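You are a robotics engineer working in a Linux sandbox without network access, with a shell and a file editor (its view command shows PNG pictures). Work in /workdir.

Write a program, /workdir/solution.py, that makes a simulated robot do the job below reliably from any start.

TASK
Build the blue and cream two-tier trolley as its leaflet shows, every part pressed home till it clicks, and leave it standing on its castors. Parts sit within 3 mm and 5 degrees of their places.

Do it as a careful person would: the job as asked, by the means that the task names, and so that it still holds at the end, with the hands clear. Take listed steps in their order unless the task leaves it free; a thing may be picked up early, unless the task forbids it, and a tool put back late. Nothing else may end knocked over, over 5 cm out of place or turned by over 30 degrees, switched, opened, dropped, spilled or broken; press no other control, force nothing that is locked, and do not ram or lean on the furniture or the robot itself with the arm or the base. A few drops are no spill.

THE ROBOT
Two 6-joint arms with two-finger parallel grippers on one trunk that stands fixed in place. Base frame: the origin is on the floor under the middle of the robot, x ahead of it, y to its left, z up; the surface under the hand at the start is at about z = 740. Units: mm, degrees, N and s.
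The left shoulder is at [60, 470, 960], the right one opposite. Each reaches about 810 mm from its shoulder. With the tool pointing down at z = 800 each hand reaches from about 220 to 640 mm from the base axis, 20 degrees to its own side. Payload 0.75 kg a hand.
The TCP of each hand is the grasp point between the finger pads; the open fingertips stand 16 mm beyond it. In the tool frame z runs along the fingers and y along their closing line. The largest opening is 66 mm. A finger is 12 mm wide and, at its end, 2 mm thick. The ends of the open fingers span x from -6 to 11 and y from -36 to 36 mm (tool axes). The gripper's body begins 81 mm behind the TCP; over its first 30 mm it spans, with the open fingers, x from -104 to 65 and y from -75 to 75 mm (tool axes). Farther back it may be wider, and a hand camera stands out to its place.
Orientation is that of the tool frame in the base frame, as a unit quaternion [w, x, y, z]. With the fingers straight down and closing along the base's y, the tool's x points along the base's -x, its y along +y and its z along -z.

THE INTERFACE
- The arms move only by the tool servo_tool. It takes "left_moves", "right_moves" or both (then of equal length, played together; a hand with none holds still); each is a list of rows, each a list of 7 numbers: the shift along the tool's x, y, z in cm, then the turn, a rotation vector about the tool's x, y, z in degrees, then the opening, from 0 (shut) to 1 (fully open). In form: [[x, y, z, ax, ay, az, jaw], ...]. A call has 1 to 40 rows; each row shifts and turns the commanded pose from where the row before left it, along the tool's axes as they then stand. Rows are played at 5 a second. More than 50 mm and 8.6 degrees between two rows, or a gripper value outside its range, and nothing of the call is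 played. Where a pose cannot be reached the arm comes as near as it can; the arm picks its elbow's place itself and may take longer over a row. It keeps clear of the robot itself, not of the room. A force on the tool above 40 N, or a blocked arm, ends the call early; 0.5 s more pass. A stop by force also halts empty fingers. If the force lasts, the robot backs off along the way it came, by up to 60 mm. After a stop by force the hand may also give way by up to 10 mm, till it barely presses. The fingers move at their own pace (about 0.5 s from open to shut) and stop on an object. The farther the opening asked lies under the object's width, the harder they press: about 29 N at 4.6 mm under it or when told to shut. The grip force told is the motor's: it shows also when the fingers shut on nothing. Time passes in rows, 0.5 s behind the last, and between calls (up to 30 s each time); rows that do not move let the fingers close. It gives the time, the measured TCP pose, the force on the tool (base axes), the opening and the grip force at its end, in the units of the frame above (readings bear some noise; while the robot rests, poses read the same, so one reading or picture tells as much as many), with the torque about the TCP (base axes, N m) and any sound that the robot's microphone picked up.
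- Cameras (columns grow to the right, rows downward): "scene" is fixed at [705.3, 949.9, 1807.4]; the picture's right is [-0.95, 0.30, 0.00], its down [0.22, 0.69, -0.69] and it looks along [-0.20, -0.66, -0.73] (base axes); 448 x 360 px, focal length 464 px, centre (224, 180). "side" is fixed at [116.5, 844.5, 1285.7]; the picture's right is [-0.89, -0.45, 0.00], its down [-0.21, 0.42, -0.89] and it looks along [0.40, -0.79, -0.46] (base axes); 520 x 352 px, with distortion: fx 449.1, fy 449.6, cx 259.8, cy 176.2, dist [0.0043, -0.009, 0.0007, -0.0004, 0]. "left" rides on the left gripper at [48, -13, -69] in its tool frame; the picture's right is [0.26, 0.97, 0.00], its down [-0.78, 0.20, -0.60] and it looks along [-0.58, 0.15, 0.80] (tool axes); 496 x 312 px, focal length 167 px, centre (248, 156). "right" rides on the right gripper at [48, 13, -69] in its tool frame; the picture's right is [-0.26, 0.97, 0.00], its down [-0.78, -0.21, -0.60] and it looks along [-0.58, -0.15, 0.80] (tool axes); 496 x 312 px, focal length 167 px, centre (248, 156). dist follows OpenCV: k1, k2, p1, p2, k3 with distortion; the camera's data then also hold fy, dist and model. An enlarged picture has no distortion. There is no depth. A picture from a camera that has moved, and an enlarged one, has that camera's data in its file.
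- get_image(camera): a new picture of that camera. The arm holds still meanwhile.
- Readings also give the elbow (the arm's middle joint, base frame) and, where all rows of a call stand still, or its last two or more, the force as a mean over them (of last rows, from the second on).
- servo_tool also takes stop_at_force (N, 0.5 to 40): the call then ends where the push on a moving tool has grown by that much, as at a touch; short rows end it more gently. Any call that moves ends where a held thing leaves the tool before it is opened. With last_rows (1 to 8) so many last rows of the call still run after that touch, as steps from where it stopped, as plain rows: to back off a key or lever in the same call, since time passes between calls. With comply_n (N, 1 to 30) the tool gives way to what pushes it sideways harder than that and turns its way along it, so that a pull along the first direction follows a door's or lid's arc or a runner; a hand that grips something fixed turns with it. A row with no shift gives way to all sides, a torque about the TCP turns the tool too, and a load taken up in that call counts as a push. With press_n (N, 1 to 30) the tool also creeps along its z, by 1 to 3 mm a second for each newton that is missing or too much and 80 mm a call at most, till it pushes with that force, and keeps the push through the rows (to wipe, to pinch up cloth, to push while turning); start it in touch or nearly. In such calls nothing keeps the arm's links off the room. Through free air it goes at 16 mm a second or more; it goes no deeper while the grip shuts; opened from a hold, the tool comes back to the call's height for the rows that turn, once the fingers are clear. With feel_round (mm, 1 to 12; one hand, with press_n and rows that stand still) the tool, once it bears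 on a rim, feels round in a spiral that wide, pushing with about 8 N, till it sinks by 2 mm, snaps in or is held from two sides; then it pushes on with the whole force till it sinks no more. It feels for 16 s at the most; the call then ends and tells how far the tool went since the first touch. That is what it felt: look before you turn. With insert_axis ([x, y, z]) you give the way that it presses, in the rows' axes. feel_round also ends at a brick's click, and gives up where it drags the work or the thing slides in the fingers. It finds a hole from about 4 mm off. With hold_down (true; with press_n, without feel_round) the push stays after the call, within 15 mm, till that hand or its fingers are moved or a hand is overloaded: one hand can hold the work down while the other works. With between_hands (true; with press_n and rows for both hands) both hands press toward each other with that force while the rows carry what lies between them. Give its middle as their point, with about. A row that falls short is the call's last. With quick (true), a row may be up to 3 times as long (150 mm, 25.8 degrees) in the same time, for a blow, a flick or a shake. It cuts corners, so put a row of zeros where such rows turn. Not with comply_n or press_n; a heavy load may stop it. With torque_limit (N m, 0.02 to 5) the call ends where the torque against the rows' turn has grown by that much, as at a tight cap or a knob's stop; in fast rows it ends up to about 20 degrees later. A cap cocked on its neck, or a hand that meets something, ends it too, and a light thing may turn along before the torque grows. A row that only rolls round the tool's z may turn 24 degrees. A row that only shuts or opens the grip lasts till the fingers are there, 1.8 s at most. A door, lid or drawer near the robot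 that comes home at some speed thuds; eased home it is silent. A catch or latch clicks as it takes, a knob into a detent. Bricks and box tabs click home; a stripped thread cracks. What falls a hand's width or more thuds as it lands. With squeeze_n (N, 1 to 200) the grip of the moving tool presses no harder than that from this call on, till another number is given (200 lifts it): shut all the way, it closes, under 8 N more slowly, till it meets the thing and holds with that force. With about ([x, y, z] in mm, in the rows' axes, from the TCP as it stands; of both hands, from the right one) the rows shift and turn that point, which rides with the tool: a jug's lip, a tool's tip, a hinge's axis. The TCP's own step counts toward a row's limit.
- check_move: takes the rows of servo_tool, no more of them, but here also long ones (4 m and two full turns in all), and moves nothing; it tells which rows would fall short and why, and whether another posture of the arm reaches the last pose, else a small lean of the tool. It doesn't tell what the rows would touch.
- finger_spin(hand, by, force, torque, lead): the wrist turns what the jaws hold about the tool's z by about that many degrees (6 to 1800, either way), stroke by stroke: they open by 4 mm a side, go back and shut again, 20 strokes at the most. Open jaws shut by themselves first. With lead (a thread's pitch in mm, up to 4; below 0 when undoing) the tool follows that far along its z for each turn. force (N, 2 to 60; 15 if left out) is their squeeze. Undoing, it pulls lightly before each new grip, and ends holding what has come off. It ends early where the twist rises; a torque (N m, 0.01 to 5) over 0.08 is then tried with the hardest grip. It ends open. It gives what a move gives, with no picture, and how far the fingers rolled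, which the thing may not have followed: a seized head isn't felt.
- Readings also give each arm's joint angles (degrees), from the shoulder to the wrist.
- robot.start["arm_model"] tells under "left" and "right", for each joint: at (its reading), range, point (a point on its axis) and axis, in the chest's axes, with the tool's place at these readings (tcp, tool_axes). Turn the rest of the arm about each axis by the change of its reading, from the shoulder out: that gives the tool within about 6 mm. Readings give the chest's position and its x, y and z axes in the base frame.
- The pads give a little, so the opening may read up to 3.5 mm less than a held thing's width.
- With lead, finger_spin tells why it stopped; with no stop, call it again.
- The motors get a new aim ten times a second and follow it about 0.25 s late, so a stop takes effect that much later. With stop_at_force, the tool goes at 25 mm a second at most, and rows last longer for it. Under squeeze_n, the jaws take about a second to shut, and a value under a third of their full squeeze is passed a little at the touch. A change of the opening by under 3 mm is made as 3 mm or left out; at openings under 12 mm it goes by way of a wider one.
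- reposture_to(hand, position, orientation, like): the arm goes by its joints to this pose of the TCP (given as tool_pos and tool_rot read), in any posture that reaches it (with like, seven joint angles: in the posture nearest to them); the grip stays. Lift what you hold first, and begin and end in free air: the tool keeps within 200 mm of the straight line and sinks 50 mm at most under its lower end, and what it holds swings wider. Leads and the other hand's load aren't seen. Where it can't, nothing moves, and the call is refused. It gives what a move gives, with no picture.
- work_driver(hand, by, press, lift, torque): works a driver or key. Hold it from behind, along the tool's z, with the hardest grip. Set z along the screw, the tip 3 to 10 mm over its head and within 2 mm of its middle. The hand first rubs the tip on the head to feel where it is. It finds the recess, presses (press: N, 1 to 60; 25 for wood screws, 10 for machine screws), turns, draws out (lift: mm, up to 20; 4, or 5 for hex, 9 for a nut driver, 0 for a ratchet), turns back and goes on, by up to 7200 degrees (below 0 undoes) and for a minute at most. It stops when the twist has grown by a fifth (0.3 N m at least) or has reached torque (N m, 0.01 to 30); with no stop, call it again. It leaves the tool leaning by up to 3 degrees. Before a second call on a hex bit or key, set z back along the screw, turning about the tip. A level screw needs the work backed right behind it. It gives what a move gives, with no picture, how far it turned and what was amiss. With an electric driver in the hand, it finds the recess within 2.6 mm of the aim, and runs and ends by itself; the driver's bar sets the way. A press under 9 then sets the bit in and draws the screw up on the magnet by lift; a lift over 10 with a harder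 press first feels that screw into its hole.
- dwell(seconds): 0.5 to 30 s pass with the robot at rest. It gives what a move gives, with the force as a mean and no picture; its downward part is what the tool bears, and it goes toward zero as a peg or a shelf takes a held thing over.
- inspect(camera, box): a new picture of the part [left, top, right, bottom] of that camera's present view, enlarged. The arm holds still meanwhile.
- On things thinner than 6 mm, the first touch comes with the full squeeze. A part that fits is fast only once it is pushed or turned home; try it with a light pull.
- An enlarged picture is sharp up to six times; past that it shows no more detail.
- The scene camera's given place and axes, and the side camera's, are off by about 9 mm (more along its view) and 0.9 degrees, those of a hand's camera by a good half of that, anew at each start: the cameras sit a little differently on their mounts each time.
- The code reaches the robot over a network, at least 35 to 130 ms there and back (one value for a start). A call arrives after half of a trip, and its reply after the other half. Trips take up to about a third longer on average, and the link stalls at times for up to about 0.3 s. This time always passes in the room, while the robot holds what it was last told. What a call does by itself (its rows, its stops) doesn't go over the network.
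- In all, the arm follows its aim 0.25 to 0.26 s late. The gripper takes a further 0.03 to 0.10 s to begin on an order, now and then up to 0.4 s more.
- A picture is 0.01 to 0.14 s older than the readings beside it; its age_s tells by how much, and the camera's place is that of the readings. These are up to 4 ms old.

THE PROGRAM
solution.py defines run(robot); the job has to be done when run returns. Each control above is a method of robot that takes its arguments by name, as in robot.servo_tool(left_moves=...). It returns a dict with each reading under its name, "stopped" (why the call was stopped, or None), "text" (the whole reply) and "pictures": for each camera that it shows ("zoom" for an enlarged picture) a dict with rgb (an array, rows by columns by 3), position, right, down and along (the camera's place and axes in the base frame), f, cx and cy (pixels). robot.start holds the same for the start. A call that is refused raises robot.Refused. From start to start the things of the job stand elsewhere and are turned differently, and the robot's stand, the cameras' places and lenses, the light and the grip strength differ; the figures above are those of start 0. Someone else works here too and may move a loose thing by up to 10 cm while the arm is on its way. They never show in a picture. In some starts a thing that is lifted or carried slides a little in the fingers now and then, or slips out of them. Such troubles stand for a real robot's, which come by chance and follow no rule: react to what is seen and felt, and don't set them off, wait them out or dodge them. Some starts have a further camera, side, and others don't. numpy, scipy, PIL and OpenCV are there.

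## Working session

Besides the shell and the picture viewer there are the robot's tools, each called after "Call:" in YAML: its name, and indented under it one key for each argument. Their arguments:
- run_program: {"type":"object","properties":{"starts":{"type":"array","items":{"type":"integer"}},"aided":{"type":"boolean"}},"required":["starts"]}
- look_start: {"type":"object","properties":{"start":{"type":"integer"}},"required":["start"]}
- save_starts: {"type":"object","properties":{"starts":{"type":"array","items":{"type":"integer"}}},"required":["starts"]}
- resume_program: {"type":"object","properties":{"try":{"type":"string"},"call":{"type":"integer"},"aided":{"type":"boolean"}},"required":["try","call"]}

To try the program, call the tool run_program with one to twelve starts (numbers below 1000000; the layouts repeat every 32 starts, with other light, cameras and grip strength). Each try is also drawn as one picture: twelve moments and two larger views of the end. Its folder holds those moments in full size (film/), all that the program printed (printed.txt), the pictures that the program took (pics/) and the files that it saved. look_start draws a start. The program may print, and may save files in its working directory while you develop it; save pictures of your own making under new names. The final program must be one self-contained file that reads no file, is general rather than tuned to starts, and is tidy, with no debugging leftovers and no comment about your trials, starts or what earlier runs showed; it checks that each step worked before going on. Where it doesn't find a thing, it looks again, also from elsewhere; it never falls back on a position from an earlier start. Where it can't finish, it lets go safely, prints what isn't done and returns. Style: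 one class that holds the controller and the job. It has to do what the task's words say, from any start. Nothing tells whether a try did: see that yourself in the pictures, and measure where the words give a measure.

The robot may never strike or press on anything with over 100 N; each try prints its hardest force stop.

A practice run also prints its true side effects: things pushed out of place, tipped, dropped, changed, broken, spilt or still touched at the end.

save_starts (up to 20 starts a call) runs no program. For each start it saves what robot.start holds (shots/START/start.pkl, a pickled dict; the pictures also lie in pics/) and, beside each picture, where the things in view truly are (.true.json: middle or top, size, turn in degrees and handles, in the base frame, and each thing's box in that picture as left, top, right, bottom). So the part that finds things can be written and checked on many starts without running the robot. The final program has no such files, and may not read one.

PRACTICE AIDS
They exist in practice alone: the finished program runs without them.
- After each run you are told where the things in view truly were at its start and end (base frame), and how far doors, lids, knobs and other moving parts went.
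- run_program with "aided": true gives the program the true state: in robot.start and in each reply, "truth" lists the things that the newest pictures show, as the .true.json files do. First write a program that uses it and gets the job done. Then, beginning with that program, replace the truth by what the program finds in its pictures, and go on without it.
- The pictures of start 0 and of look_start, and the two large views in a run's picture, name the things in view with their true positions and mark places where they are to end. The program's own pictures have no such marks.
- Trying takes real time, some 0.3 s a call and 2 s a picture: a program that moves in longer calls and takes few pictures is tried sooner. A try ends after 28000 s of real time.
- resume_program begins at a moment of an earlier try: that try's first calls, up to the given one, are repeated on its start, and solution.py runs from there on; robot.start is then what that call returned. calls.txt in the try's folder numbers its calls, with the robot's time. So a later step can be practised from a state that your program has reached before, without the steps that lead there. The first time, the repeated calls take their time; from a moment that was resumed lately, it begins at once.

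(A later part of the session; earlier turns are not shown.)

View /workdir/tmp/o.png

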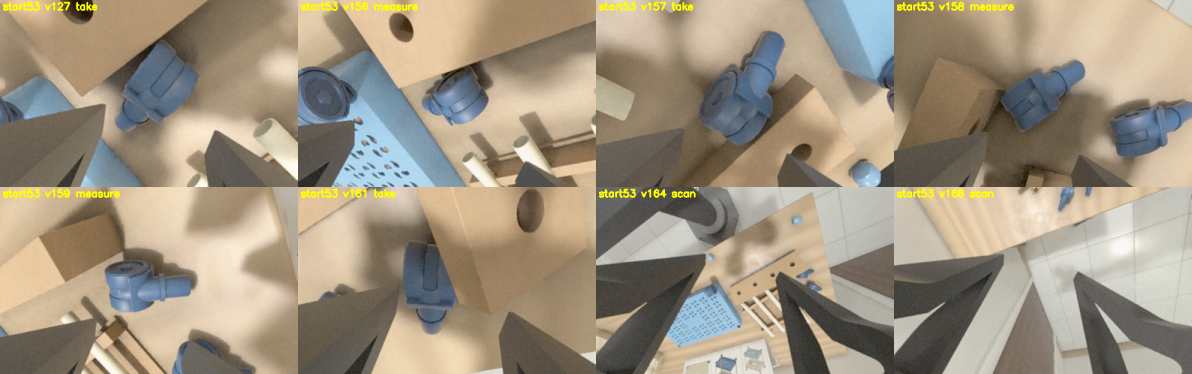

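```bash
cd /workdir && wc -l src/*.py && cat src/30_parts.py
```

```text
   239 src/10_math.py
   131 src/20_pattern.py
   457 src/30_parts.py
   369 src/50_control.py
   481 src/60_survey.py
   819 src/70_handle.py
     3 src/90_run.py
  2499 total

def level(T, height):
    """The pose of a tray that lies flat at that height, either way up."""
    return frame(about(2, heading(T[:3, 0])) @ about(0, 180 * (T[2, 2] < 0)), [*T[:2, 3], height])


# ---------------------------------------------------------------- the small parts
# A part's frame lies at the end that goes into a socket, z along the part. A castor's wheel
# trails toward x and turns about y. Shapes are lists of convex pieces.

def lathe(*profile, arc=(0, 345), n=24):
    circle = about(2, np.linspace(*arc, n))[:, :2, 0]
    return np.vstack([flat(radius * circle, z) for radius, z in profile])


AXLE = np.array([8.5, 0, 36.3])
WHEEL = frame(np.c_[X, Z, -Y], AXLE)
TUBE_LENGTH, TUBE_PITCH, TUBE_HEIGHTS = 180.0, 45.0, (22.0, 6.2)
END_FOR_END = shift(Z * TUBE_LENGTH) @ turn(0, 180)
SHAPES = {
    "castor": [lathe((5.4, 0), (6.2, 1.2), (6.2, 15)), lathe((7.85, 15), (7.85, 18)), lathe((6.9, 18), (6.9, 32)),
               place(WHEEL, lathe((13, -11.9), (13.8, -11), (13.8, 11), (13, 11.9))),
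               place(WHEEL, lathe((16.1, -10.5), (16.1, 10.5), arc=(-177, -10), n=12))],
    "cap": [lathe((5.4, 0), (6.2, 1.2), (6.2, 9)), lathe((9.1, 9), (9.1, 17.5), (7, 22))],
    "tube": [lathe((6.2, 0), (6.2, TUBE_LENGTH))]}
MIDDLE = {"castor": np.array([5, 0, 28.0]), "cap": np.array([0, 0, 14.0]), "tube": Z * TUBE_LENGTH / 2}
RESTS = {  # the ways in which a part comes to lie, the usual one first
    "castor": [about(1, pitch) for pitch in (59, -91, 0, 15, 35)] + [about(0, 90), about(0, -90)],
    "cap": [about(1, 90), np.eye(3), about(1, 180)]}
BLOCKS = {"cap strip": (50, (200, 44, 14)), "castor block": (60, (236, 56, 22))}  # hole pitch, size
FAINT = 0.3  # the sharpness of an edge that is barely to be seen
TRAY_BLUE = np.array([0.70, 1, 1.22])
FINGER = ((18, -4, 11, 4), (-30, -20, 21, 24), (-50, -26, 33, 31), (-75, -32, 33, 38))  # z, x range, thickness
CALIBRATION_VIEWS = (  # yaw, tilt and roll of the left tool, and the camera's distance
    (0, 0, 0, 230), (10, 25, -30, 260), (-30, 30, 40, 210), (-45, 45, 0, 300), (-50, 80, 25, 260),
    (-85, 70, -50, 250), (-80, 25, 20, 200), (-140, 10, 0, 240), (-100, -15, 0, 170), (-60, 0, 60, 280),
    (-40, 15, -70, 170), (-10, 50, 60, 220))


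def part_box(kind, T):
    points = np.vstack(SHAPES[kind])
    return box(T @ shift((points.min(0) + points.max(0)) / 2), np.ptp(points, axis=0) - 2)


def corners(solid, margin=0):
    return place(solid.T, grid((1, -1), (1, -1), (1, -1)).T * (solid.half + margin))


def paint(image, pixels, value=1):
    """Fills the convex hull of the pixels."""
    hull = cv2.convexHull(np.round((np.clip(pixels, -4000, 4000) - 0.5) * 8).astype(np.int32))
    cv2.fillConvexPoly(image, hull, value, shift=3)


def hues(rgb, blur=0.8):
    """Red over green and green over blue, as logarithms, and the brightness."""
    light = np.log(cv2.GaussianBlur(rgb.astype(np.float32), (0, 0), blur) + 4)
    return light[..., 0] - light[..., 1], light[..., 1] - light[..., 2], np.exp(light[..., 1])


def blueness(rgb):
    """From -1 on wood, paper and cream plastic to 1 on blue plastic."""
    red, green, _ = hues(rgb)
    return np.clip(-(red + green + 0.12) / 0.12, -1, 1)


def partness(rgb):
    """Like blueness, but it takes in the castors' dark grey hubs and cuts edges in their middle."""
    r, g, b = cv2.split(cv2.GaussianBlur(rgb.astype(np.float32), (0, 0), 0.9))
    share = np.interp(r, [60, 110], [0.82, 1.05]).astype(np.float32)
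    return np.clip((b - share * r - 2) / (0.1 * r + 4), -1, 1)


def navyness(rgb):
    """From -1 on the blue tray, whose blue is greenish, to 1 on the castors."""
    r, g, b = cv2.split(cv2.GaussianBlur(rgb.astype(np.float32), (0, 0), 1.2))
    return np.clip((b - g - 0.92 * np.abs(g - r) - 1.5) / (0.02 * g + 0.7), -1, 1)


def creamness(rgb, gap=0.08):
    """From -1 on wood and blue plastic to 1 on cream plastic, which is at least by the gap less red than the wood."""
    red, green, light = hues(rgb)
    wood = min(np.median(np.r_[red[red > 0.14], 0.2]), 0.23)
    return np.clip(np.minimum((wood - gap - red) / 0.06, np.maximum((green - 0.07) / 0.06, (light - 235) / 10)), -1, 1)


def bar(length, width, yaw, reach, at=(0, 0)):
    """A square picture, reach pixels from middle to edge, of a turned rectangle."""
    u, v = np.meshgrid(*[np.arange(-reach, reach + 1)] * 2)
    p = np.stack([u, v], -1) @ about(2, yaw)[:2, :2] - at
    return np.clip(np.array([length, width]) / 2 + 0.5 - np.abs(p), 0, 1).prod(-1).astype(np.float32)


def best_turns(image, kernel, yaws):
    """The best response of a turned kernel at each pixel, and the yaw that gives it."""
    responses = np.array([cv2.filter2D(image, -1, kernel(yaw), borderType=cv2.BORDER_CONSTANT) for yaw in yaws])
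    return responses.max(0), np.asarray(yaws)[responses.argmax(0)]


def edge_points(evidence, covered):
    """Points, finer than a pixel, where the evidence changes its sign."""
    contours, _ = cv2.findContours((evidence > 0).astype(np.uint8), cv2.RETR_LIST, cv2.CHAIN_APPROX_NONE)
    u, v = np.vstack([c[::3, 0] for c in contours if len(c) > 60] + [np.zeros((0, 2), int)]).T
    blocked = cv2.dilate(np.pad(covered[1:-1, 1:-1], 1, constant_values=True).astype(np.uint8), np.ones((7, 7)))
    u, v = u[blocked[v, u] == 0], v[blocked[v, u] == 0]
    slope = np.c_[cv2.Sobel(evidence, -1, 1, 0)[v, u], cv2.Sobel(evidence, -1, 0, 1)[v, u]] / 8
    steep = norm(slope)[:, None] + 1e-6
    return np.c_[u, v] + 0.5 - slope / steep * np.clip(evidence[v, u, None] / steep, 0, 1)


def outline_distance(view, T, shape, pixels):
    """How far the pixels lie outside the outline of a shape, in mm at the shape."""
    distances = []
    for piece in shape:
        hull = cv2.convexHull(project(view, place(T, piece)).astype(np.float32))[:, 0].astype(float)
        edges = np.roll(hull, -1, 0) - hull
        long = norm(edges) > 0.05
        normals = unit(edges[long]) @ [[0, -1], [1, 0]]
        distances.append((pixels @ normals.T - (hull[long] * normals).sum(1)).max(1))
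    return np.min(distances, 0) * place(inv(view.T), place(T, shape[-1].mean(0)))[2] / view.f


def fit_outline(views, T, kind, prior, reach=(3, 2, 1.2, 0.8)):
    """Moves a part, from T, until its outline lies on the edges in the views.

    The prior weighs turns about and shifts along the part's own axes.
    """
    def pose(x):
        return T @ shift(MIDDLE[kind]) @ twist(x) @ shift(-MIDDLE[kind])

    x = np.zeros(6)
    for limit in reach:
        near = [v.edges[np.abs(outline_distance(v, pose(x), SHAPES[kind], v.edges)) < 1.5 * limit] for v in views]
        x = fit(lambda x: np.concatenate([outline_distance(v, pose(x), SHAPES[kind], p) for v, p in zip(views, near)]),
                x, prior, [limit, limit], step=0.05)
    return pose(x)


def agreement(views, T, kind):
    """The mean evidence inside the outline of a part, over the views."""
    total, area = 0.0, 1.0
    for view in views:
        inside = np.zeros(view.evidence.shape, np.uint8)
        for piece in SHAPES[kind]:
            paint(inside, project(view, place(T, piece)))
        total += view.evidence[(inside > 0) & ~view.covered].sum()
        area += ((inside > 0) & ~view.covered).sum()
    return total / area


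def contour(view, T, kind):
    """Points of a part, in its own axes, that make its outline in a view, and the outline's normals there."""
    points, normals = [], []
    for piece in SHAPES[kind]:
        ends = piece[cv2.convexHull(project(view, place(T, piece)).astype(np.float32), returnPoints=False)[:, 0]]
        for a, b in zip(ends, np.roll(ends, -1, 0)):
            points += list(np.linspace(a, b, int(norm(b - a) / 2) + 1, endpoint=False))
            normal = unit(np.diff(project(view, place(T, [a, b])), axis=0)[0]) @ [[0, -1], [1, 0]]
            normals += [normal] * (len(points) - len(normals))
    pixels = project(view, place(T, points))
    u, v = np.clip(pixels, 0, np.array(view.covered.shape[::-1]) - 1).astype(int).T
    seen = (outline_distance(view, T, SHAPES[kind], pixels) > -0.2) & ~view.covered[v, u] & (norm(pixels - np.c_[u, v]) < 2)
    return np.array(points)[seen], np.array(normals)[seen]


def support(views, T, kind):
    """The share of a part's outline that runs along edges in the views."""
    near = [False]
    for view in views:
        pixels = project(view, place(T, contour(view, T, kind)[0]))
        near += list(cKDTree(view.edges).query(pixels)[0] * norm(T[:3, 3] - view.T[:3, 3]) / view.f < 1.5)
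    return np.mean(near)


def sharpness(view, points, normals, blur):
    """For rows of points: how much each looks like an edge with that normal in the picture, and how much like clutter."""
    sigma = blur * view.f / norm(points[len(points) // 2].reshape(-1, 3).mean(0) - view.T[:3, 3])
    r, g, b = cv2.split(cv2.GaussianBlur(np.log(view.rgb + 10, dtype=np.float32), (0, 0), sigma) * np.float32(sigma / 8))
    image, pixels = cv2.merge([g, 3 * (r - g), 3 * (g - b)]), (project(view, points) - 0.5).astype(np.float32)
    dx, dy, seen = (cv2.remap(layer, pixels.reshape(len(points), -1, 2), None, cv2.INTER_LINEAR).reshape(*points.shape[:-1], -1)
                    for layer in (cv2.Sobel(image, -1, 1, 0), cv2.Sobel(image, -1, 0, 1), np.float32(~view.covered)))
    across, along = (norm(dx * n[..., :1] + dy * n[..., 1:]) for n in (normals, normals @ [[0, -1], [1, 0]]))
    return (np.where(seen[..., 0] > 0.5, np.maximum(across - 1.5 * along, 0) / (across + 0.03), FAINT),
            np.where(seen[..., 0] > 0.5, along / (along + 0.03), FAINT / 2))


def contrast(view, T, kind, poses, blur):
    """For each of the poses, which lie near T: how sharply the picture changes across the part's outline."""
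    points, normals = contour(view, T, kind)
    return sharpness(view, place(poses, points), normals, blur)[0] if len(points) else np.zeros((len(poses), 1))


def track(views, T, kind, plane):
    """Finds a part that may have slid or pivoted from T in the x-z plane of a frame of its own; with a score."""
    for blur, step, counts in ((0.7, 1, (11, 0, 11, 4)), (0.4, 0.5, (3, 3, 3, 2)), (0.25, 0.2, (2, 2, 2, 2))):
        x, y, z, pivot = step * grid(*(range(-n, n + 1) for n in counts))
        poses = T @ plane @ frame(about(1, 3 * pivot), np.c_[x, y, z]) @ inv(plane)
        score = np.hstack([contrast(view, T, kind, poses, blur) for view in views]).mean(1)
        best = np.argmax(score - (x ** 2 + z ** 2 + 4 * pivot ** 2 + 20 * y ** 2) / 4000)
        T = poses[best]
    return T, score[best]


def track_tube(views, T, grip):
    """Finds the low end of a tube that may have moved a little from T in fingers at the pose grip; with a score.

    First comes the axis, with sharp edges beside it and no clutter between them, and then the end along it.
    """
    def facing(view):
        sight = T[:3, 3] - view.T[:3, 3]
        across = unit(np.cross(T[:3, 2], sight))
        normal = unit(np.diff(project(view, T[:3, 3] + np.outer([0, 1], across)), axis=0)[0])
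        return across, np.cross(across, T[:3, 2]) * np.sign(sight @ T[:3, 2]), normal

    held, poses = (inv(T) @ grip)[2, 3], T @ turn(2, heading((inv(T) @ grip)[:3, 1]) - 90)
    top, tip, aside = grid(range(-3, 4), np.arange(-12, 12.1, 0.5), np.arange(-2.5, 2.6, 0.5))
    poses = poses @ frame(about(1, np.degrees((top - tip) / held)), np.c_[tip, aside, 0 * tip])
    axes, score = place(poses, np.outer(np.linspace(6, max(held, 40), 24), Z)), -top ** 2 / 300 - tip ** 2 / 3000 - aside ** 2 / 150
    for view in views:
        across, _, normal = facing(view)
        edge, clutter = sharpness(view, axes[:, :, None] + np.outer([-6.1, 6.1, -4.5, -2, 2, 4.5], across), normal, 0.35)
        score += (edge[..., :2].mean((1, 2)) - clutter[..., 2:].mean((1, 2))) / len(views)
    T, ends = poses[score.argmax()], np.arange(30, -30.1, -0.5)
    axis, total = place(T, np.outer(ends, Z))[:, None], -(ends / 25) ** 2
    for view in views:
        across, away, normal = facing(view)
        rim = 6.1 * about(2, np.linspace(30, 150, 9))[:, :2, 0] @ [across, away]
        normals = unit(np.gradient(project(view, T[:3, 3] + rim), axis=0)) @ [[0, -1], [1, 0]]
        total += np.cumsum(sharpness(view, axis + np.outer([-6.1, 6.1], across), normal, 0.35)[0].mean(1) - FAINT) / 2
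        total += 18 * sharpness(view, axis + rim, normals, 0.35)[0].mean(1)
    return T @ shift(Z * ends[total.argmax()]), score.max() + FAINT / 2


def slipped(view, T, grip):
    """How far a tube has slid from T through fingers at the pose grip, and its pose then."""
    deeper, pivot = grid((-3, -1.5, 0, 1.5, 3), range(-55, 56))
    play, held, found = grip @ frame(about(1, pivot), np.outer(deeper, Z)) @ inv(grip), (inv(T) @ grip)[2, 3], []
    for slide in (s for s in range(-180, 181, 10) if 0 < held - s < TUBE_LENGTH):
        start = T @ shift(Z * slide)
        scores = (contrast(view, start, "tube", play @ start, 1) - 0.2).sum(1)
        found.append((scores.max() - abs(slide) / 15, slide, play[scores.argmax()] @ start))
    return max(found, key=lambda option: option[0])[1:]


def swivel(views, seat):
    """The angle by which a fitted castor is turned from the pose seat."""
    angles, play = np.arange(-180, 180, 10), shift(grid(*[(-1, 0, 1)] * 3).T)
    scores = [np.hstack([contrast(view, T, "castor", play @ T, 0.7) for view in views]).mean(1).max()
              for T in seat @ turn(2, angles)]
    return angles[np.argmax(scores + 0.03 * (np.abs(angles) < 25))]


def find_rod(points, worth, random):
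    """The pose of a tube along the line that gathers most worth among the points; or None."""
    def gathered(middle, axis):
        along = (points - middle) @ axis
        return (norm(points - middle) ** 2 - along ** 2 < 8 ** 2) & (np.abs(along) < 0.6 * TUBE_LENGTH)

    pairs = points[random.integers(len(points), size=(3000, 2))] if len(points) > 100 else []
    lines = [((a + b) / 2, unit(b - a)) for a, b in pairs if 90 < norm(b - a) < TUBE_LENGTH][:200]
    if not lines:
        return None
    middle, axis = max(lines, key=lambda line: worth[gathered(*line)].sum())
    for _ in range(4):
        near = gathered(middle, axis)
        middle = np.average(points[near], 0, worth[near])
        axis = np.linalg.eigh(np.cov(points[near].T, aweights=worth[near]))[1][:, 2]
        along = (points[near] - middle) @ axis
        middle = middle + axis * np.percentile(along, [2, 98]).mean()
    if len(np.unique(along // 5)) * 5 < 0.55 * TUBE_LENGTH:
        return None
    for height in TABLE + np.array(TUBE_HEIGHTS):
        if abs(middle[2] - height) < 4 and abs(axis[2]) < 0.07:
            middle[2], axis[2] = height, 0
    return upright(np.cross(Z, axis), middle) @ turn(1, np.degrees(np.arccos(axis[2]))) @ shift(-MIDDLE["tube"])


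def match_part(views, kind, point, ground):
    """The pose in which a part on the ground best explains the evidence near a point, and how well; or None."""
    plane, reach, play = shift([*point[:2], ground + 12]), 48, 24
    maps = []
    for view in views:
        evidence = Record(**{**vars(view), "rgb": np.where(view.covered, 0, view.evidence).astype(np.float32)})
        image, seen = rectify(evidence, plane, (reach + play, reach + play), 1)
        maps.append(image * seen)

    def match(R):
        T, score = frame(R) @ shift(-MIDDLE[kind]), 0
        T = shift([*point[:2], ground - place(T, np.vstack(SHAPES[kind]))[:, 2].min()]) @ T
        for view, image in zip(views, maps):
            shadow, eye = np.zeros((2 * reach, 2 * reach), np.float32), view.T[:3, 3] - plane[:3, 3]
            for piece in SHAPES[kind]:
                rays = place(T, piece) - view.T[:3, 3]
                paint(shadow, (eye - rays * eye[2] / rays[:, 2:])[:, :2] + reach + 0.5)
            score = score + cv2.matchTemplate(image, shadow, cv2.TM_CCORR) / len(views)
        _, top, _, at = cv2.minMaxLoc(score)
        return top, shift([at[0] - play, at[1] - play, 0]) @ T

    matches = [(*max(map(match, about(2, np.arange(0, 360, 10)) @ rest), key=lambda found: found[0]), 0.1 * (i > 0))
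               for i, rest in enumerate(RESTS[kind])]
    matches.sort(key=lambda found: -found[0])
    fits = []
    for area, resting, rarity in matches[:3]:
        if area > max(100, 0.75 * matches[0][0]):
            T = fit_outline(views, resting, kind, [0.03] * 3 + [0.1] * 3)
            inside, outline = agreement(views, T, kind), support(views, T, kind)
            merit = outline + (inside + area / matches[0][0]) / 2 - rarity - abs(slope(T) - slope(resting)) / 200
            fits.append(Record(kind=kind, T=T, point=place(T, MIDDLE[kind]), area=area, merit=merit,
                               sure=inside > 0.5 and outline > 0.6))
    return max(fits, key=lambda found: found.merit, default=None)


# ---------------------------------------------------------------- ways to hold things

PAD = np.array([3.5, 0, 16])  # the middle of the fingertips' edge, in the tool's axes
HOLDS = {  # the opening for each hold, and the widths that it may read
    "wheel": (36, 17, 38), "disc": (44, 17, 40), "stem": (24, 9, 16), "hood": (50, 27.4, 32.6), "cap": (27, 14.5, 19.5), "tube": (26, 5.5, 14),
    "wall": (24, 0.7, 5), "lump": (33, 9, 28), "fitted castor": (50, 19.5, 25)}
KINDS = {"wheel": "castor", "disc": "castor", "stem": "castor", "hood": "castor", "cap": "cap", "lump": "cap", "tube": "tube"}
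LOADS = {  # spheres (x, y, z, radius) that cover what a hand carries
    "wheel": [[0, 0, 0, 39]], "disc": [[-9, 0, 12, 29]], "castor": [[5, 0, 28, 28]],
    "cap": [[0, 0, 12, 14]], "lump": [[0, 0, 9, 15]],
    "tube": [[0, 0, z, 11] for z in range(6, 180, 14)],
    "wall": grid(np.linspace(-136, 136, 9), np.linspace(-75, 75, 5), [17], [27]).T}
LYING = {"castor": (25, -31, -15), "cap": (22, 25, 0), "tube": (95, 10, -35)}  # half length; a grip's pitch and place
DROPS = np.array([0, 4, 8, 16, 32])  # from how high a part may be let go
SEAT = {"castor": 15, "cap": 9, "tube": 16}
FIRM_HOOK = np.array([  # a peg's way into a socket: ahead, up, its lean, and the force
    [-4, 9, 16, 0], [-4, 4, 16, 0], [-4, 1, 16, 1], [-4, -0.5, 16, 3], [-1, -1, 16, 4], [2, -1.5, 16, 4],
    [5, -2, 16, 4], [7, -2, 16, 4], [7, -2.5, 12, 4], [6, -3, 8, 4], [5, -4, 4, 4], [4, -5, 0, 4], [3, -7, 0, 4]])
LIGHT_HOOK = np.array([  # the same for a trolley that rolls away
    [-3, 10, 24, 0], [-3, 6, 24, 0], [-3, 3, 24, 0], [-3, 0.5, 24, 0], [-2, -1, 24, 0], [0, -1.5, 24, 0],
    [2, -2, 24, 0], [3, -2, 24, 0], [3, -3, 19, 0], [3, -4, 14, 0], [2.5, -5, 9, 0], [2, -6, 4, 0], [1.5, -8, 0, 0]])
CAP_HOOK = np.array([
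    [-3, 10, 22, 0], [-3, 6, 22, 0], [-3, 3, 22, 0], [-3, 0.5, 22, 1], [-2, -1, 22, 2], [0, -1.5, 22, 2.5], [2, -2, 22, 2.5],
    [3, -2, 22, 2.5], [3, -3, 17, 2.5], [3, -4, 12, 2.5], [3, -5, 8, 2.5], [3, -6, 4, 2.5], [3, -8, 0, 2.5]])
TRAY_LANDING = np.array([[1.5, -6.5, 3, 0], [1, -7, 2, 0], [0.5, -7.5, 1, 0], [0, -8, 0, 0], [0, -11, 0, 0]])
TUBE_TOP = TRAY[2] - SEAT["tube"] + TUBE_LENGTH  # above the blue tray's underside
STOREY = TUBE_TOP - 15
FITTED = {  # the tray that takes each kind of part, and the height and size of a box round the fitted part
    "castor": ("blue", -18, [44, 44, 35]), "tube": ("blue", 105, [16, 16, 182]), "cap": ("cream", 40, [18, 18, 13])}
HOOKS = {"castor": FIRM_HOOK, "tube": LIGHT_HOOK, "cap": CAP_HOOK}
PUSHES = {"castor": (9, 16, 22, 27), "tube": (9, 14, 18, 22), "cap": (9, 13, 17), "tray": (9, 14, 18, 22)}
YAWS = np.arange(0, 360, 15)


def upright(across, origin):
    """The frame with z up whose y lies along a level direction."""
    return frame(about(2, heading(across) - 90), origin)


def fingers(pitch, flip, tips):
    """The tool pitched about y, with the middle of its fingertips at a point."""
    return frame(about(1, pitch) @ pointing(flip, 0), tips) @ shift(-PAD)


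def slope(T):
    return np.degrees(np.arcsin(np.clip(T[2, 2], -1, 1)))


def tube_grips(along, pitch, flip, depth):
    """Tool poses, in a tube's axes, that come from its x side and lean toward its upper end."""
    return shift(np.multiply.outer(along, Z)) @ turn(1, 90) @ fingers(-pitch, flip, -np.multiply.outer(depth, Z))


def grasps(hold, T, ground):
    """Tool poses that take a part from the ground by a hold, their costs, and the part's pose in the tool.

    A castor that is held by its wheel swings freely; its pose is then that of its axle, with z along the tool.
    A part that is taken anyhow, as a lump or disc, has the pose of the ground under it.
    """
    if hold == "wheel":
        pitch, flip, yaw, roll = grid(range(-50, 51, 10), (0, 180), (0, -12, 12, -24, 24), (0, -8, 8, -16, 16))
        grip = fingers(0, flip, -10 * Z)
        poses = upright(T[:3, 1], place(T, AXLE)) @ turn(2, yaw) @ turn(0, roll) @ turn(1, pitch) @ grip
        return poses, np.abs(yaw) + 1.5 * np.abs(roll) + pitch ** 2 / 80, inv(grip)
    if hold == "tube":
        end, along, pitch, flip, roll = grid((0, 1), (50, 57, 64, 75), (0, 10, 20, 30), (0, 180), (0, -15, 15))
        lying = (upright(np.cross(Z, T[:3, 2]), T[:3, 3]) @ turn(1, 90 - slope(T)) @ turn(2, 180)
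                 @ np.array([np.eye(4), END_FOR_END])[end.astype(int)])
        height = lying[:, 2, 3] + along * lying[:, 2, 2] - ground
        depth = np.minimum(height - 1.5 - pitch / 10 - np.abs(roll) / 5, 9)
        grips = tube_grips(along, pitch, flip, depth)
        poses = lying @ turn(2, roll) @ grips
        return poses, along / 2 + np.abs(roll) - pitch + 12 * (9 - depth), inv(grips)
    if hold in ("lump", "disc"):
        centre, yaws = (MIDDLE["cap"], range(-90, 90, 10)) if hold == "lump" else (AXLE, range(-45, 46, 15))
        yaw, pitch, flip, roll = grid(yaws, range(-55, 56, 5), (0, 180), (0, -10, 10, -20, 20))
        lying, height = upright(np.cross(Z, T[:3, :3] @ centre), place(T, centre)), place(T, centre)[2] - ground
        depth = min(height - 2, 10) - np.abs(pitch) / 12 - np.abs(roll) * HOLDS[hold][0] / 125
        poses = lying @ turn(2, yaw) @ turn(0, roll) @ fingers(pitch, flip, -np.outer(depth, Z))
        cost = 60 + 30 * np.abs(np.sin(np.radians(2 * yaw))) + np.abs(yaw) / 6 + np.abs(pitch) / 3 + 2 * np.abs(roll)
        return poses, np.where(depth > 0, cost, np.inf), inv(poses) @ lying @ shift(-Z * height)
    pitch, flip, yaw, roll = grid(range(-45, 51, 5), (0, 180), (0, -6, 6), (0, -6, 6))
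    lean, tilt = np.radians(pitch + slope(T)), np.radians(pitch)
    if hold == "stem":
        along = 13.5 - 6.5 / np.cos(lean) - 4.8 * np.maximum(np.tan(lean), 0)
        cost = np.where(np.abs(pitch + slope(T) + 5) < 21, (pitch + slope(T)) ** 2 / 20, np.inf)
    else:
        along, cost = 10.7 + 6 * np.abs(np.cos(lean)) + 6 * max(T[2, 2], 0), 0 * pitch
    points = place(T, np.outer(along, Z))
    depth = np.minimum(points[:, 2] - ground - 1.2 - 6 * np.abs(np.sin(tilt)) - np.abs(roll) / 4, 6)
    sideways = -depth * np.tan(tilt) * (hold == "stem")
    grip = fingers(pitch, flip, np.c_[sideways, 0 * depth, -depth])
    poses = upright(np.cross(Z, T[:3, 2]), points) @ turn(2, yaw) @ turn(0, roll) @ grip
    cost = cost + 2 * np.abs(yaw) + 2 * np.abs(roll) + np.where(depth < 1.5, np.inf, 0)
    return poses, cost, inv(grip) @ turn(1, 90 - slope(T)) @ shift(-np.outer(along, Z))


def lowering(hold, inside):
    """Ways, in poses of a held part, that lay it down at the origin, and their costs."""
    if hold == "wheel":
        pitch = np.arange(-45, 46, 15)
        path = np.array([[-30, 0, 70], [-30, 0, 41], [-10, 0, 30], [7, 0, 20], [15, 0, 17.3]])
        return shift(path) @ turn(1, pitch)[:, None], pitch ** 2 / 80
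    if hold in ("lump", "disc"):
        return shift(np.add.outer(DROPS, [50, 15, 2.5])[..., None] * Z), 20 * DROPS
    lying = about(1, 90) @ about(2, -heading(inside[2, :3]))
    turns = {"stem": [about(1, 59), about(1, 75)], "cap": about(1, np.array([90, 80, 100, 65, 115])),
             "tube": [lying], "hood": [about(2, 90) @ about(0, 45), about(2, -90) @ about(0, -45)]}[hold]
    turns, extra = [*turns, pointing(0, 0) @ inside[:3, :3]], np.r_[5 * np.arange(len(turns)), 200]
    index, drop = grid(range(len(turns)), DROPS).astype(int)
    T = frame(np.array(turns)[index]) @ shift(-MIDDLE[KINDS[hold]])
    lift = drop - place(T, np.vstack(SHAPES[KINDS[hold]]))[..., 2].min(1)
    return shift(np.add.outer(lift, [50, 15, 1.5])[..., None] * Z) @ T[:, None], extra[index] + 20 * drop


def near_socket(hand):
    """The socket of the upturned tray that lies nearest to a hand."""
    return SOCKETS[1 if hand == "left" else 3]


def tray_walls(T):
    """The four walls of a tray, as solids."""
    return {f"wall {i}": box(T @ turn(2, 90 * i) @ shift([WALLS[i % 2], 0, TRAY[2] / 2]), [3, TRAY[1 - i % 2], TRAY[2]])
            for i in range(4)}


def wall_grips(x, y, pitch, flip):
    """Tool poses, in a tray's axes, that pinch the wall at (x, y) from the open side."""
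    return frame(about(2, np.where(np.abs(y) < WALLS[1], 90, 0)), np.stack([x, y, 0 * x], -1)) @ fingers(pitch, flip, Z * 12)


def long_wall_grips():
    """Wall grips at the middle of a tray's long side, and their costs."""
    pitch, flip = grid(range(-40, 41, 5), (0, 180))
    return wall_grips(-11 * np.tan(np.radians(pitch)), 0 * pitch + WALLS[1], pitch, flip), np.abs(pitch) / 3


HOOD_GRIPS = np.array([shift([8.3, 0, 30]) @ turn(0, lean) @ turn(2, flip) @ fingers(0, 0, -Z * 7)
                       for lean, flip in product((0, 15, -15, 30, -30), (90, -90))])


def approach(poses, back=(55, 20, 0)):
    """Ways that lead along the tool to the poses."""
    return poses[..., None, :, :] @ shift(-np.outer(back, Z))
```

```bash
cd /workdir && cat src/50_control.py
```

```text
class TrolleyBuilder:
    """The controller of both arms and the job."""

    def __init__(self, robot):
        self.robot, self.reading = robot, robot.start
        self.arms = {hand: Record(
            shoulder=np.add(robot.start["arm_model"][hand]["point"][1], robot.start["chest position"]),
            offsets=np.zeros(6), base=np.eye(4), eye=camera_mount(hand), command=None, sense=np.ones(6),
            opening=OPENING, hold=None, inside=None, escape=None, load=NO_LOAD,
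            gain=np.ones(3, np.float32)) for hand in HANDS}
        self.focal = robot.start["pictures"]["left"]["f"]
        self.solids, self.trays, self.parts = {"platform": box(np.eye(4), PLATFORM)}, {}, {}
        self.fitted = {kind: set() for kind in SHAPES}
        for hand, arm in self.arms.items():
            arm.base = shift(arm.shoulder)
            self.solids[hand] = box(shift(arm.shoulder - 100 * Z), [200, 200, 260])
        self.snaps, self.stacked, self.site, self.spots = 0, False, None, None
        self.relays, self.awkward = [], []  # where parts were laid down, and where they could not be reached
        self.misses = []  # where a hold failed, and which
        self.random, self.retries = np.random.default_rng(0), 0

    @staticmethod
    def expect(condition, trouble):
        if not condition:
            raise RuntimeError(trouble)

    # ------------------------------------------------------------ readings and kinematics

    def call(self, control, **arguments):
        self.reading = getattr(self.robot, control)(**arguments)
        for line in self.reading["text"].splitlines():
            if line.startswith("heard"):
                self.snaps += line.count("snap") + line.count("click") - line.count("pop")
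        return not self.reading["stopped"]

    def joints(self, hand):
        """The joint readings, sharpened by the finer reading of the tool's place."""
        q = np.delete(self.reading[hand + "_joint angles"], 2) * JOINT_SIGN[hand]
        miss = self.reading[hand + "_tool_pos"] - self.arms[hand].shoulder - chain(q)[2][:3, 3]
        return q + np.linalg.pinv(jacobian(q, np.zeros(3)), 1e-2) @ miss

    def forward(self, hand, q):
        arm = self.arms[hand]
        return arm.base @ chain(q + arm.offsets)[2]

    def pose(self, hand):
        return self.forward(hand, self.joints(hand))

    def width(self, hand):
        return self.reading[hand + "_grip_width"]

    def inverse(self, hand, T, near=None):
        """Joint angles for tool poses, with the wrist nearest to a posture; nan where there are none."""
        arm = self.arms[hand]
        near = self.joints(hand) if near is None else near
        both = np.array([unchain(inv(arm.base) @ T, flip) - arm.offsets for flip in (1, -1)])
        both[~allowed(both)] = np.nan
        way = np.nan_to_num(np.abs(both - near).sum(-1), nan=np.inf)
        return np.where((way[0] <= way[1])[..., None], both[0], both[1])

    # ------------------------------------------------------------ room

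    def body(self, hand, q, opening=None, load=None):
        """Centres and radii of the spheres that cover the forearm, the hand and its load."""
        arm = self.arms[hand]
        spheres = np.r_[hand_spheres(hand, self.width(hand) if opening is None else opening),
                        arm.load if load is None else load]
        elbow, wrist, T = chain(q + arm.offsets)
        along = np.linspace(0, 1, 7)[:, None]
        forearm = place(arm.base, wrist[..., None, :] * (1 - along) + elbow[..., None, :] * along)
        return (np.concatenate([place(arm.base @ T, spheres[:, :3]), forearm], -2),
                np.r_[spheres[:, 3], np.full(7, 45)])

    def room(self, hand, q, opening=None, load=None, ignore=(), more=None):
        """The gap that each posture leaves to the table, the things on it, the other arm and more solids."""
        gap = np.full(len(q), -np.inf)
        valid = ~np.isnan(q).any(-1)
        if not valid.any():
            return gap
        centres, radii = self.body(hand, q[valid], opening, load)
        least = np.full(centres.shape[:2], 100.0) if "table" in ignore else centres[..., 2] - TABLE + 3
        low, high = centres.min(0), centres.max(0)
        for name, solid in {**self.solids, **(more or {})}.items():
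            close = box_distance(solid, (low + high) / 2) - norm(high - low) / 2 - radii < 30
            if name not in ignore and close.any():
                least[:, close] = np.minimum(least[:, close], box_distance(solid, centres[:, close]))
        if "arm" not in ignore:
            others, sizes = self.body(OTHER[hand], self.joints(OTHER[hand]))
            apart, index = cKDTree(others).query(centres[:, ::3], distance_upper_bound=150)
            least[:, ::3] = np.minimum(least[:, ::3], apart - np.r_[sizes, 0][index] - 25)
        gap[valid] = np.minimum((least - radii).min(-1), 30)
        return gap

    def way_room(self, hand, a, b, margin):
        """Whether the straight way between two postures is free; its ends may be tighter."""
        steps = int(np.abs((b - a) * [3, 3, 2, 1, 1, 0.7]).max() / 4) + 3
        gap = self.room(hand, np.linspace(a, b, steps))
        ramp = np.arange(steps) * 2.0
        return (gap >= np.minimum(margin, np.minimum(gap[0] + ramp, gap[-1] + ramp[::-1]) - 2)).all()

    def detours(self, hand, q, margin):
        """Postures in free air that the arm can go to straight from q."""
        T = self.forward(hand, q)
        x, y, z, back = grid((0, -50), (0, 70 * SIDE[hand]), (0, 50, 140), (0, 90))[:, 1:]
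        moves = frame(p=np.c_[x, y, z]) @ T @ shift(-np.outer(back, Z))
        if margin < 10:
            moves = np.r_[moves, shift(self.random.normal(size=(30, 3)) * 35) @ T @ frame(rot(self.random.normal(size=(30, 3)) * 10))]
        options = np.r_[self.inverse(hand, moves, q), [self.home(hand)],
                        q + self.random.normal(size=(20, 6)) * [15, 15, 15, 20, 25, 20] - [0, 20, 0, 0, 0, 0]]
        options = options[allowed(options) & (np.abs(options[:, 4]) > 10) & (self.room(hand, options) > margin / 2)]
        return [via for via in options if self.way_room(hand, q, via, margin)]

    def route(self, hand, start, goal):
        """Postures that lead to the goal through free air, or None. It grows ways from both ends until two meet."""
        outward, inward, tried = [[start]], [[goal]], set()
        for margin in np.repeat([12, 6, 2, -2], 4):
            lengths = [np.array([norm(np.diff(way, axis=0)).sum() for way in ways]) for ways in (outward, inward)]
            gaps = norm(np.array([way[-1] for way in outward])[:, None] - [way[-1] for way in inward])
            order = zip(*np.unravel_index(np.argsort(np.add.outer(*lengths) + 1.2 * gaps, axis=None), gaps.shape))
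            for a, b in [pair for pair in order if (*pair, margin) not in tried][:80]:
                tried.add((a, b, margin))
                if self.way_room(hand, outward[a][-1], inward[b][-1], margin):
                    return outward[a][1:] + inward[b][::-1]
            for ways in (outward, inward):
                way = ways[self.random.integers(len(ways))]
                ways += [way + [via] for via in self.detours(hand, way[-1], margin)]
        return None

    def effort(self, hand, ways):
        """The strain of following each way, a row of tool poses, with the better bend of the wrist."""
        arm = self.arms[hand]
        return np.min([strain(unchain(inv(arm.base) @ ways, flip) - arm.offsets).max(-1) for flip in (1, -1)], 0)

    def plan(self, hand, ways, cost=0, margin=0, **room):
        """The best of several ways, each a row of tool poses, that the arm can follow; or None.

        The more often a step has failed, the more chance has a say.
        """
        arm = self.arms[hand]
        q = np.concatenate([unchain(inv(arm.base) @ ways, flip) - arm.offsets for flip in (1, -1)])
        cost = (np.tile(cost + 7 * self.retries * self.random.random(len(ways)), 2) + strain(q).max(1)
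                + 0.02 * np.abs(q[:, 0] - self.joints(hand)).sum(1))
        cost[np.isnan(cost) | (np.abs(q - np.roll(q, 1, 1))[:, 1:] > 50).any((1, 2))] = np.inf
        order, best = np.argsort(cost)[:np.isfinite(cost).sum()], None
        for some in np.array_split(order, len(order) * q.shape[1] // 150 + 1):
            if len(some) == 0 or (best and cost[some[0]] > best.cost):
                break
            gap = self.room(hand, q[some].reshape(-1, 6), **room).reshape(len(some), -1) - margin
            tight = 20 * np.exp(-np.abs(gap.min(1)) / 3) + 20 * np.exp(-np.abs(gap[:, 0]) / 5)
            total = np.where(gap.min(1) > 0, cost[some] + tight, np.inf)
            i = some[total.argmin()]
            if total.min() < (best.cost if best else np.inf):
                best = Record(hand=hand, index=i % len(ways), poses=ways[i % len(ways)], q=q[i], cost=total.min())
        return best

    # ------------------------------------------------------------ motion

    @staticmethod
    def home(hand):
        return np.array([-15.0 * SIDE[hand], -25, 105, 0, 85, 0])

    def swing(self, hand, q):
        """Goes straight through joint space, and so learns again what the arm is commanded to."""
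        arm = self.arms[hand]
        sense = np.tanh((q - self.joints(hand)) / 0.3)
        command = command_for(q, sense)
        T = chain(command)[2]
        done = self.call("reposture_to", hand=hand, position=(T[:3, 3] + arm.shoulder).tolist(),
                         orientation=np.roll(Rotation.from_matrix(T[:3, :3]).as_quat(), 1).tolist(),
                         like=np.insert(command * JOINT_SIGN[hand], 2, 0).tolist())
        arm.command, arm.sense = command if done else None, sense
        return done

    def travel(self, hand, goal):
        """Takes the hand through free air to a posture. False if there is no way or something stopped it."""
        pending = self.route(hand, self.joints(hand), goal)
        if not pending:
            legs = [self.route(hand, self.joints(hand), self.home(hand)), self.route(hand, self.home(hand), goal)]
            pending = all(legs) and legs[0] + legs[1]
        for _ in range(40 if pending else 0):
            try:
                if not self.swing(hand, pending[0]):
                    break
                pending.pop(0)
                if not pending:
                    return True
            except self.robot.Refused:
                start = self.joints(hand)
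                share = min((0.5, 0.35, 0.65), key=lambda s: abs(start[4] + s * (pending[0] - start)[4]) < 12)
                pending.insert(0, start + share * (pending[0] - start))
        return False

    def park(self, *hands):
        """Takes the hands out of the way; if one is hemmed in, it goes after the other."""
        for hand in hands * 2:
            if np.abs(self.joints(hand) - self.home(hand)).max() > 5:
                self.travel(hand, self.home(hand))
        self.expect(all(np.abs(self.joints(hand) - self.home(hand)).max() < 10 for hand in hands), "an arm is hemmed in")

    def play(self, commands, **options):
        """Plays equally long lists of joint commands, each from the arm's present one. False if stopped."""
        q = np.array([[self.arms[hand].command, *commands[hand]] for hand in commands])
        needed = np.r_[True, (np.abs(np.diff(q, axis=1))[..., :3] > 0.1).any((0, 2))] | (np.arange(q.shape[1]) % 2 == 0)
        needed[-1] = True
        aims = chain(q[:, needed])[2]
        steps = inv(aims[:, :-1]) @ aims[:, 1:]
        turns = norm(rotvec(steps[..., :3, :3].reshape(-1, 3, 3))).reshape(steps.shape[:2])
        parts = np.maximum(turns / 5, norm(steps[..., :3, 3]) / 25).max(0).astype(int) + 1
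        rows = {}
        for hand, moves in zip(commands, steps):
            pieces = [np.r_[[np.eye(4)], between(np.eye(4), move, n)] for move, n in zip(moves, parts)]
            moves = np.concatenate([inv(p[:-1]) @ p[1:] for p in pieces] + [[np.eye(4)] * 2])
            rows[hand] = np.c_[moves[:, :3, 3] / 10, rotvec(moves[:, :3, :3]),
                               np.full(len(moves), self.arms[hand].opening / OPENING)].tolist()
        done = all(self.call("servo_tool", **{h + "_moves": rows[h][first:first + 40] for h in rows}, **options)
                   for first in range(0, parts.sum() + 2, 40))
        for hand in commands:
            self.arms[hand].command = commands[hand][-1] if done else None
        return done

    def follow(self, paths, forces=None, point=None, **options):
        """Takes one or both hands through equally long lists of poses. False if the call was stopped.

        With forces, a point of the tool exerts one of them at each pose. Wherever a joint turns round,
        a row of its own first takes up the joint's friction. Poses beyond the reach are drawn in.
        """
        commands = {}
        for hand, poses in paths.items():
            arm, q = self.arms[hand], self.joints(hand)
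            if arm.command is None:
                self.swing(hand, q)
            last, drift = arm.command, np.clip(arm.command - command_for(q, arm.sense), -1.5, 1.5)
            commands[hand] = []
            for i, T in enumerate(inv(arm.base) @ poses):
                wrist = place(T, -HAND * Z)
                T = shift(unit(wrist) * min(REACH - norm(wrist), 0)) @ T
                goal = min((unchain(T, flip) - arm.offsets for flip in (1, -1)), key=lambda g: np.abs(g - q).sum())
                sense = np.where(np.abs(goal - q) > STILL, np.sign(goal - q), arm.sense)
                load = 0 if forces is None else torques(goal + arm.offsets, point, forces[i])
                before, after = command_for(goal, arm.sense, load) + drift, command_for(goal, sense, load) + drift
                commands[hand] += [last + after - before, after]
                last, q, arm.sense = after, goal, sense
        return self.play(commands, **options)

    def glide(self, goals, step=10, **options):
        """Moves one or both hands along straight lines, by about step mm a row."""
        ways = [inv(self.pose(hand)) @ T for hand, T in goals.items()]
        n = int(max(max(norm(T[:3, 3]) / step, norm(rotvec(T[:3, :3])) / 4) for T in ways)) + 1
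        return self.follow({hand: between(self.pose(hand), T, n) for hand, T in goals.items()}, **options)

    def eased(self, hand, T, point, weights):
        """A pose that brings a point of the tool to its place at T, and spares the stiff joints a reversal.

        The weights tell how many mm a degree about each of the tool's axes is worth.
        """
        q = self.joints(hand)
        moves = inv(self.pose(hand)) @ np.r_[self.forward(hand, q + 0.01 * np.eye(6)), [T]]
        effects = np.c_[place(moves, point) - point, rotvec(moves[:, :3, :3]) * weights]
        options = []
        for free in product((1, 0), repeat=3):
            J = effects[:6].T / 0.01 * [*free, 1, 1, 1]
            change = np.linalg.solve(J.T @ J + 0.02 * np.eye(6), J.T @ effects[6])
            turned = (change * self.arms[hand].sense < -STILL)[:3]
            options.append((norm(J @ change - effects[6]) ** 2 + turned @ [0.4, 1.2, 1.2], change))
        return self.forward(hand, q + min(options, key=lambda option: option[0])[1])

    def creep(self, hand, poses, point, weights=0.6):
        """Takes a point of the tool through close poses, with a fresh reading before each."""
        return all(self.follow({hand: [self.eased(hand, T, point, weights)]}, comply_n=30) for T in poses)

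    def settle(self, hand, T, point=np.zeros(3), tolerance=0.4, weights=0.6):
        """Glides to a pose in free air and corrects what is left over. False if it doesn't get there."""
        def miss():
            left = inv(T) @ self.pose(hand)
            return np.hypot(norm(place(left, point) - point), weights / 2 * norm(rotvec(left[:3, :3])))

        if miss() > 4 and not self.glide({hand: T}, 6, comply_n=30):
            return False
        for _ in range(5):
            if not tolerance < miss() < 15 or not self.creep(hand, [T], point, weights):
                break
        return miss() < 5

    def grip(self, hands, opening, **options):
        """Opens or shuts the fingers of a hand, or of several, to an opening in mm."""
        hands = [hands] if hands in HANDS else hands
        for hand in hands:
            self.arms[hand].opening = opening
        self.call("servo_tool", **{h + "_moves": [[0] * 6 + [opening / OPENING]] * 2 for h in hands}, **options)

    # ------------------------------------------------------------ looking

    def picture(self, hand, target=None, size=None):
        """A picture from a hand; with a target, enlarged to take in size mm around it."""
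        self.call("dwell", seconds=0.5)
        q = self.joints(hand)
        T = self.forward(hand, q) @ self.arms[hand].eye
        if target is None:
            reply = self.robot.get_image(camera=hand)
        else:
            p = place(inv(T), target)
            half = IMAGE_SIZE / 2 * np.clip(size * self.focal / p[2] / IMAGE_SIZE[1], 1 / 6, 1)
            middle = np.clip(IMAGE_SIZE / 2 + self.focal * p[:2] / p[2], half, IMAGE_SIZE - half)
            reply = self.robot.inspect(camera=hand, box=[int(v) for v in (*middle - half, *middle + half)])
        shot = reply["pictures"][hand if target is None else "zoom"]
        return Record(rgb=shot["rgb"] * self.arms[hand].gain, f=shot["f"], centre=np.array([shot["cx"], shot["cy"]]),
                      T=T, q=q, hand=hand, fingers=[(self.pose(each), self.width(each)) for each in HANDS])

    def covered(self, view, names=()):
        """The pixels that show a finger or one of the named solids."""
        mask = np.zeros(view.rgb.shape[:2], np.uint8)
        for (tool, opening), side, sections in product(view.fingers, (1, -1), zip(FINGER, FINGER[1:])):
            points = place(tool, [[x, side * (opening / 2 + y), z] for z, *span, thick in sections
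                                  for x, y in product(span, (-1, thick))])
            if place(inv(view.T), points)[:, 2].max() > 40:
                paint(mask, project(view, points))
        for name in set(names) & set(self.solids):
            ends = corners(self.solids[name], 1)
            points = (ends[:, None, None] + (ends[:, None] - ends[:, None, None]) * np.linspace(0, 1, 12)[:, None])
            points = points.reshape(-1, 3)
            points = points[place(inv(view.T), points)[:, 2] > 40]
            if len(points):
                paint(mask, project(view, points))
        return mask > 0

    def hidden(self, hand, eyes, target, ignore=()):
        """Whether a solid or the other hand stands between each eye and the target."""
        way = unit(eyes - target)[:, None] * np.arange(10, 150, 5)[:, None] + target
        centres, radii = self.body(OTHER[hand], self.joints(OTHER[hand]), load=NO_LOAD)
        blocked = (norm(way[:, :, None] - centres) < radii).any((1, 2))
        for name, solid in self.solids.items():
            if name not in ignore:
                blocked |= (box_distance(solid, way) < 4).any(1)
        return blocked

    def viewpoints(self, hand, target, distance, direction=Z, ignore=(), avoid=()):
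        """Yields free postures whose camera sees the target from about that direction and distance."""
        arm = self.arms[hand]
        bearing = heading(target - arm.shoulder)
        yaw, tilt, roll, far = grid(range(-90, 91, 30), (-30, -15, 0, 15, 30, 45, 60), (-60, -30, 0, 30, 60),
                                    (1, 1.3, 1.7))
        R = pointing(bearing + yaw, tilt, roll)
        sight = R @ unit([-0.25, 0.08 * SIDE[hand], 0.97])
        eyes = target - sight * (distance * far)[:, None]
        q = self.inverse(hand, frame(R, eyes - R @ arm.eye[:3, 3]))
        cost = (np.degrees(np.arccos(np.clip(-sight @ unit(direction), -1, 1))) + 50 * (far - 1)
                + 0.04 * np.abs(q - self.joints(hand)).sum(1) + 0.08 * np.abs(q[:, 3]) + 200 * (np.abs(q[:, 4]) < 15))
        for view in avoid:
            cost += 90 * np.clip(1 - norm(unit(view.T[:3, 3] - target) + sight) / 0.65, 0, 1)
        order = np.argsort(cost)[:np.isfinite(cost).sum()]
        for some in np.array_split(order, len(order) // 40 + 1):
            good = some[(self.room(hand, q[some]) > 20) & ~self.hidden(hand, eyes[some], target, ignore)]
            yield from q[good[:1]]

    def look(self, hand, target, distance, size=None, **wishes):
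        """Goes to a viewpoint and takes a picture there; None if it gets to none."""
        for _, q in zip(range(3), self.viewpoints(hand, np.asarray(target, float), distance, **wishes)):
            if self.travel(hand, q):
                return self.picture(hand, target if size else None, size)
        return None

    def look_round(self, count, hand, target, distance, size=None, **wishes):
        """Up to so many pictures of a target, from different sides."""
        views = []
        for _ in range(count):
            view = self.look(hand, target, distance, size, avoid=views, **wishes)
            views += [view] if view else []
        return views
```

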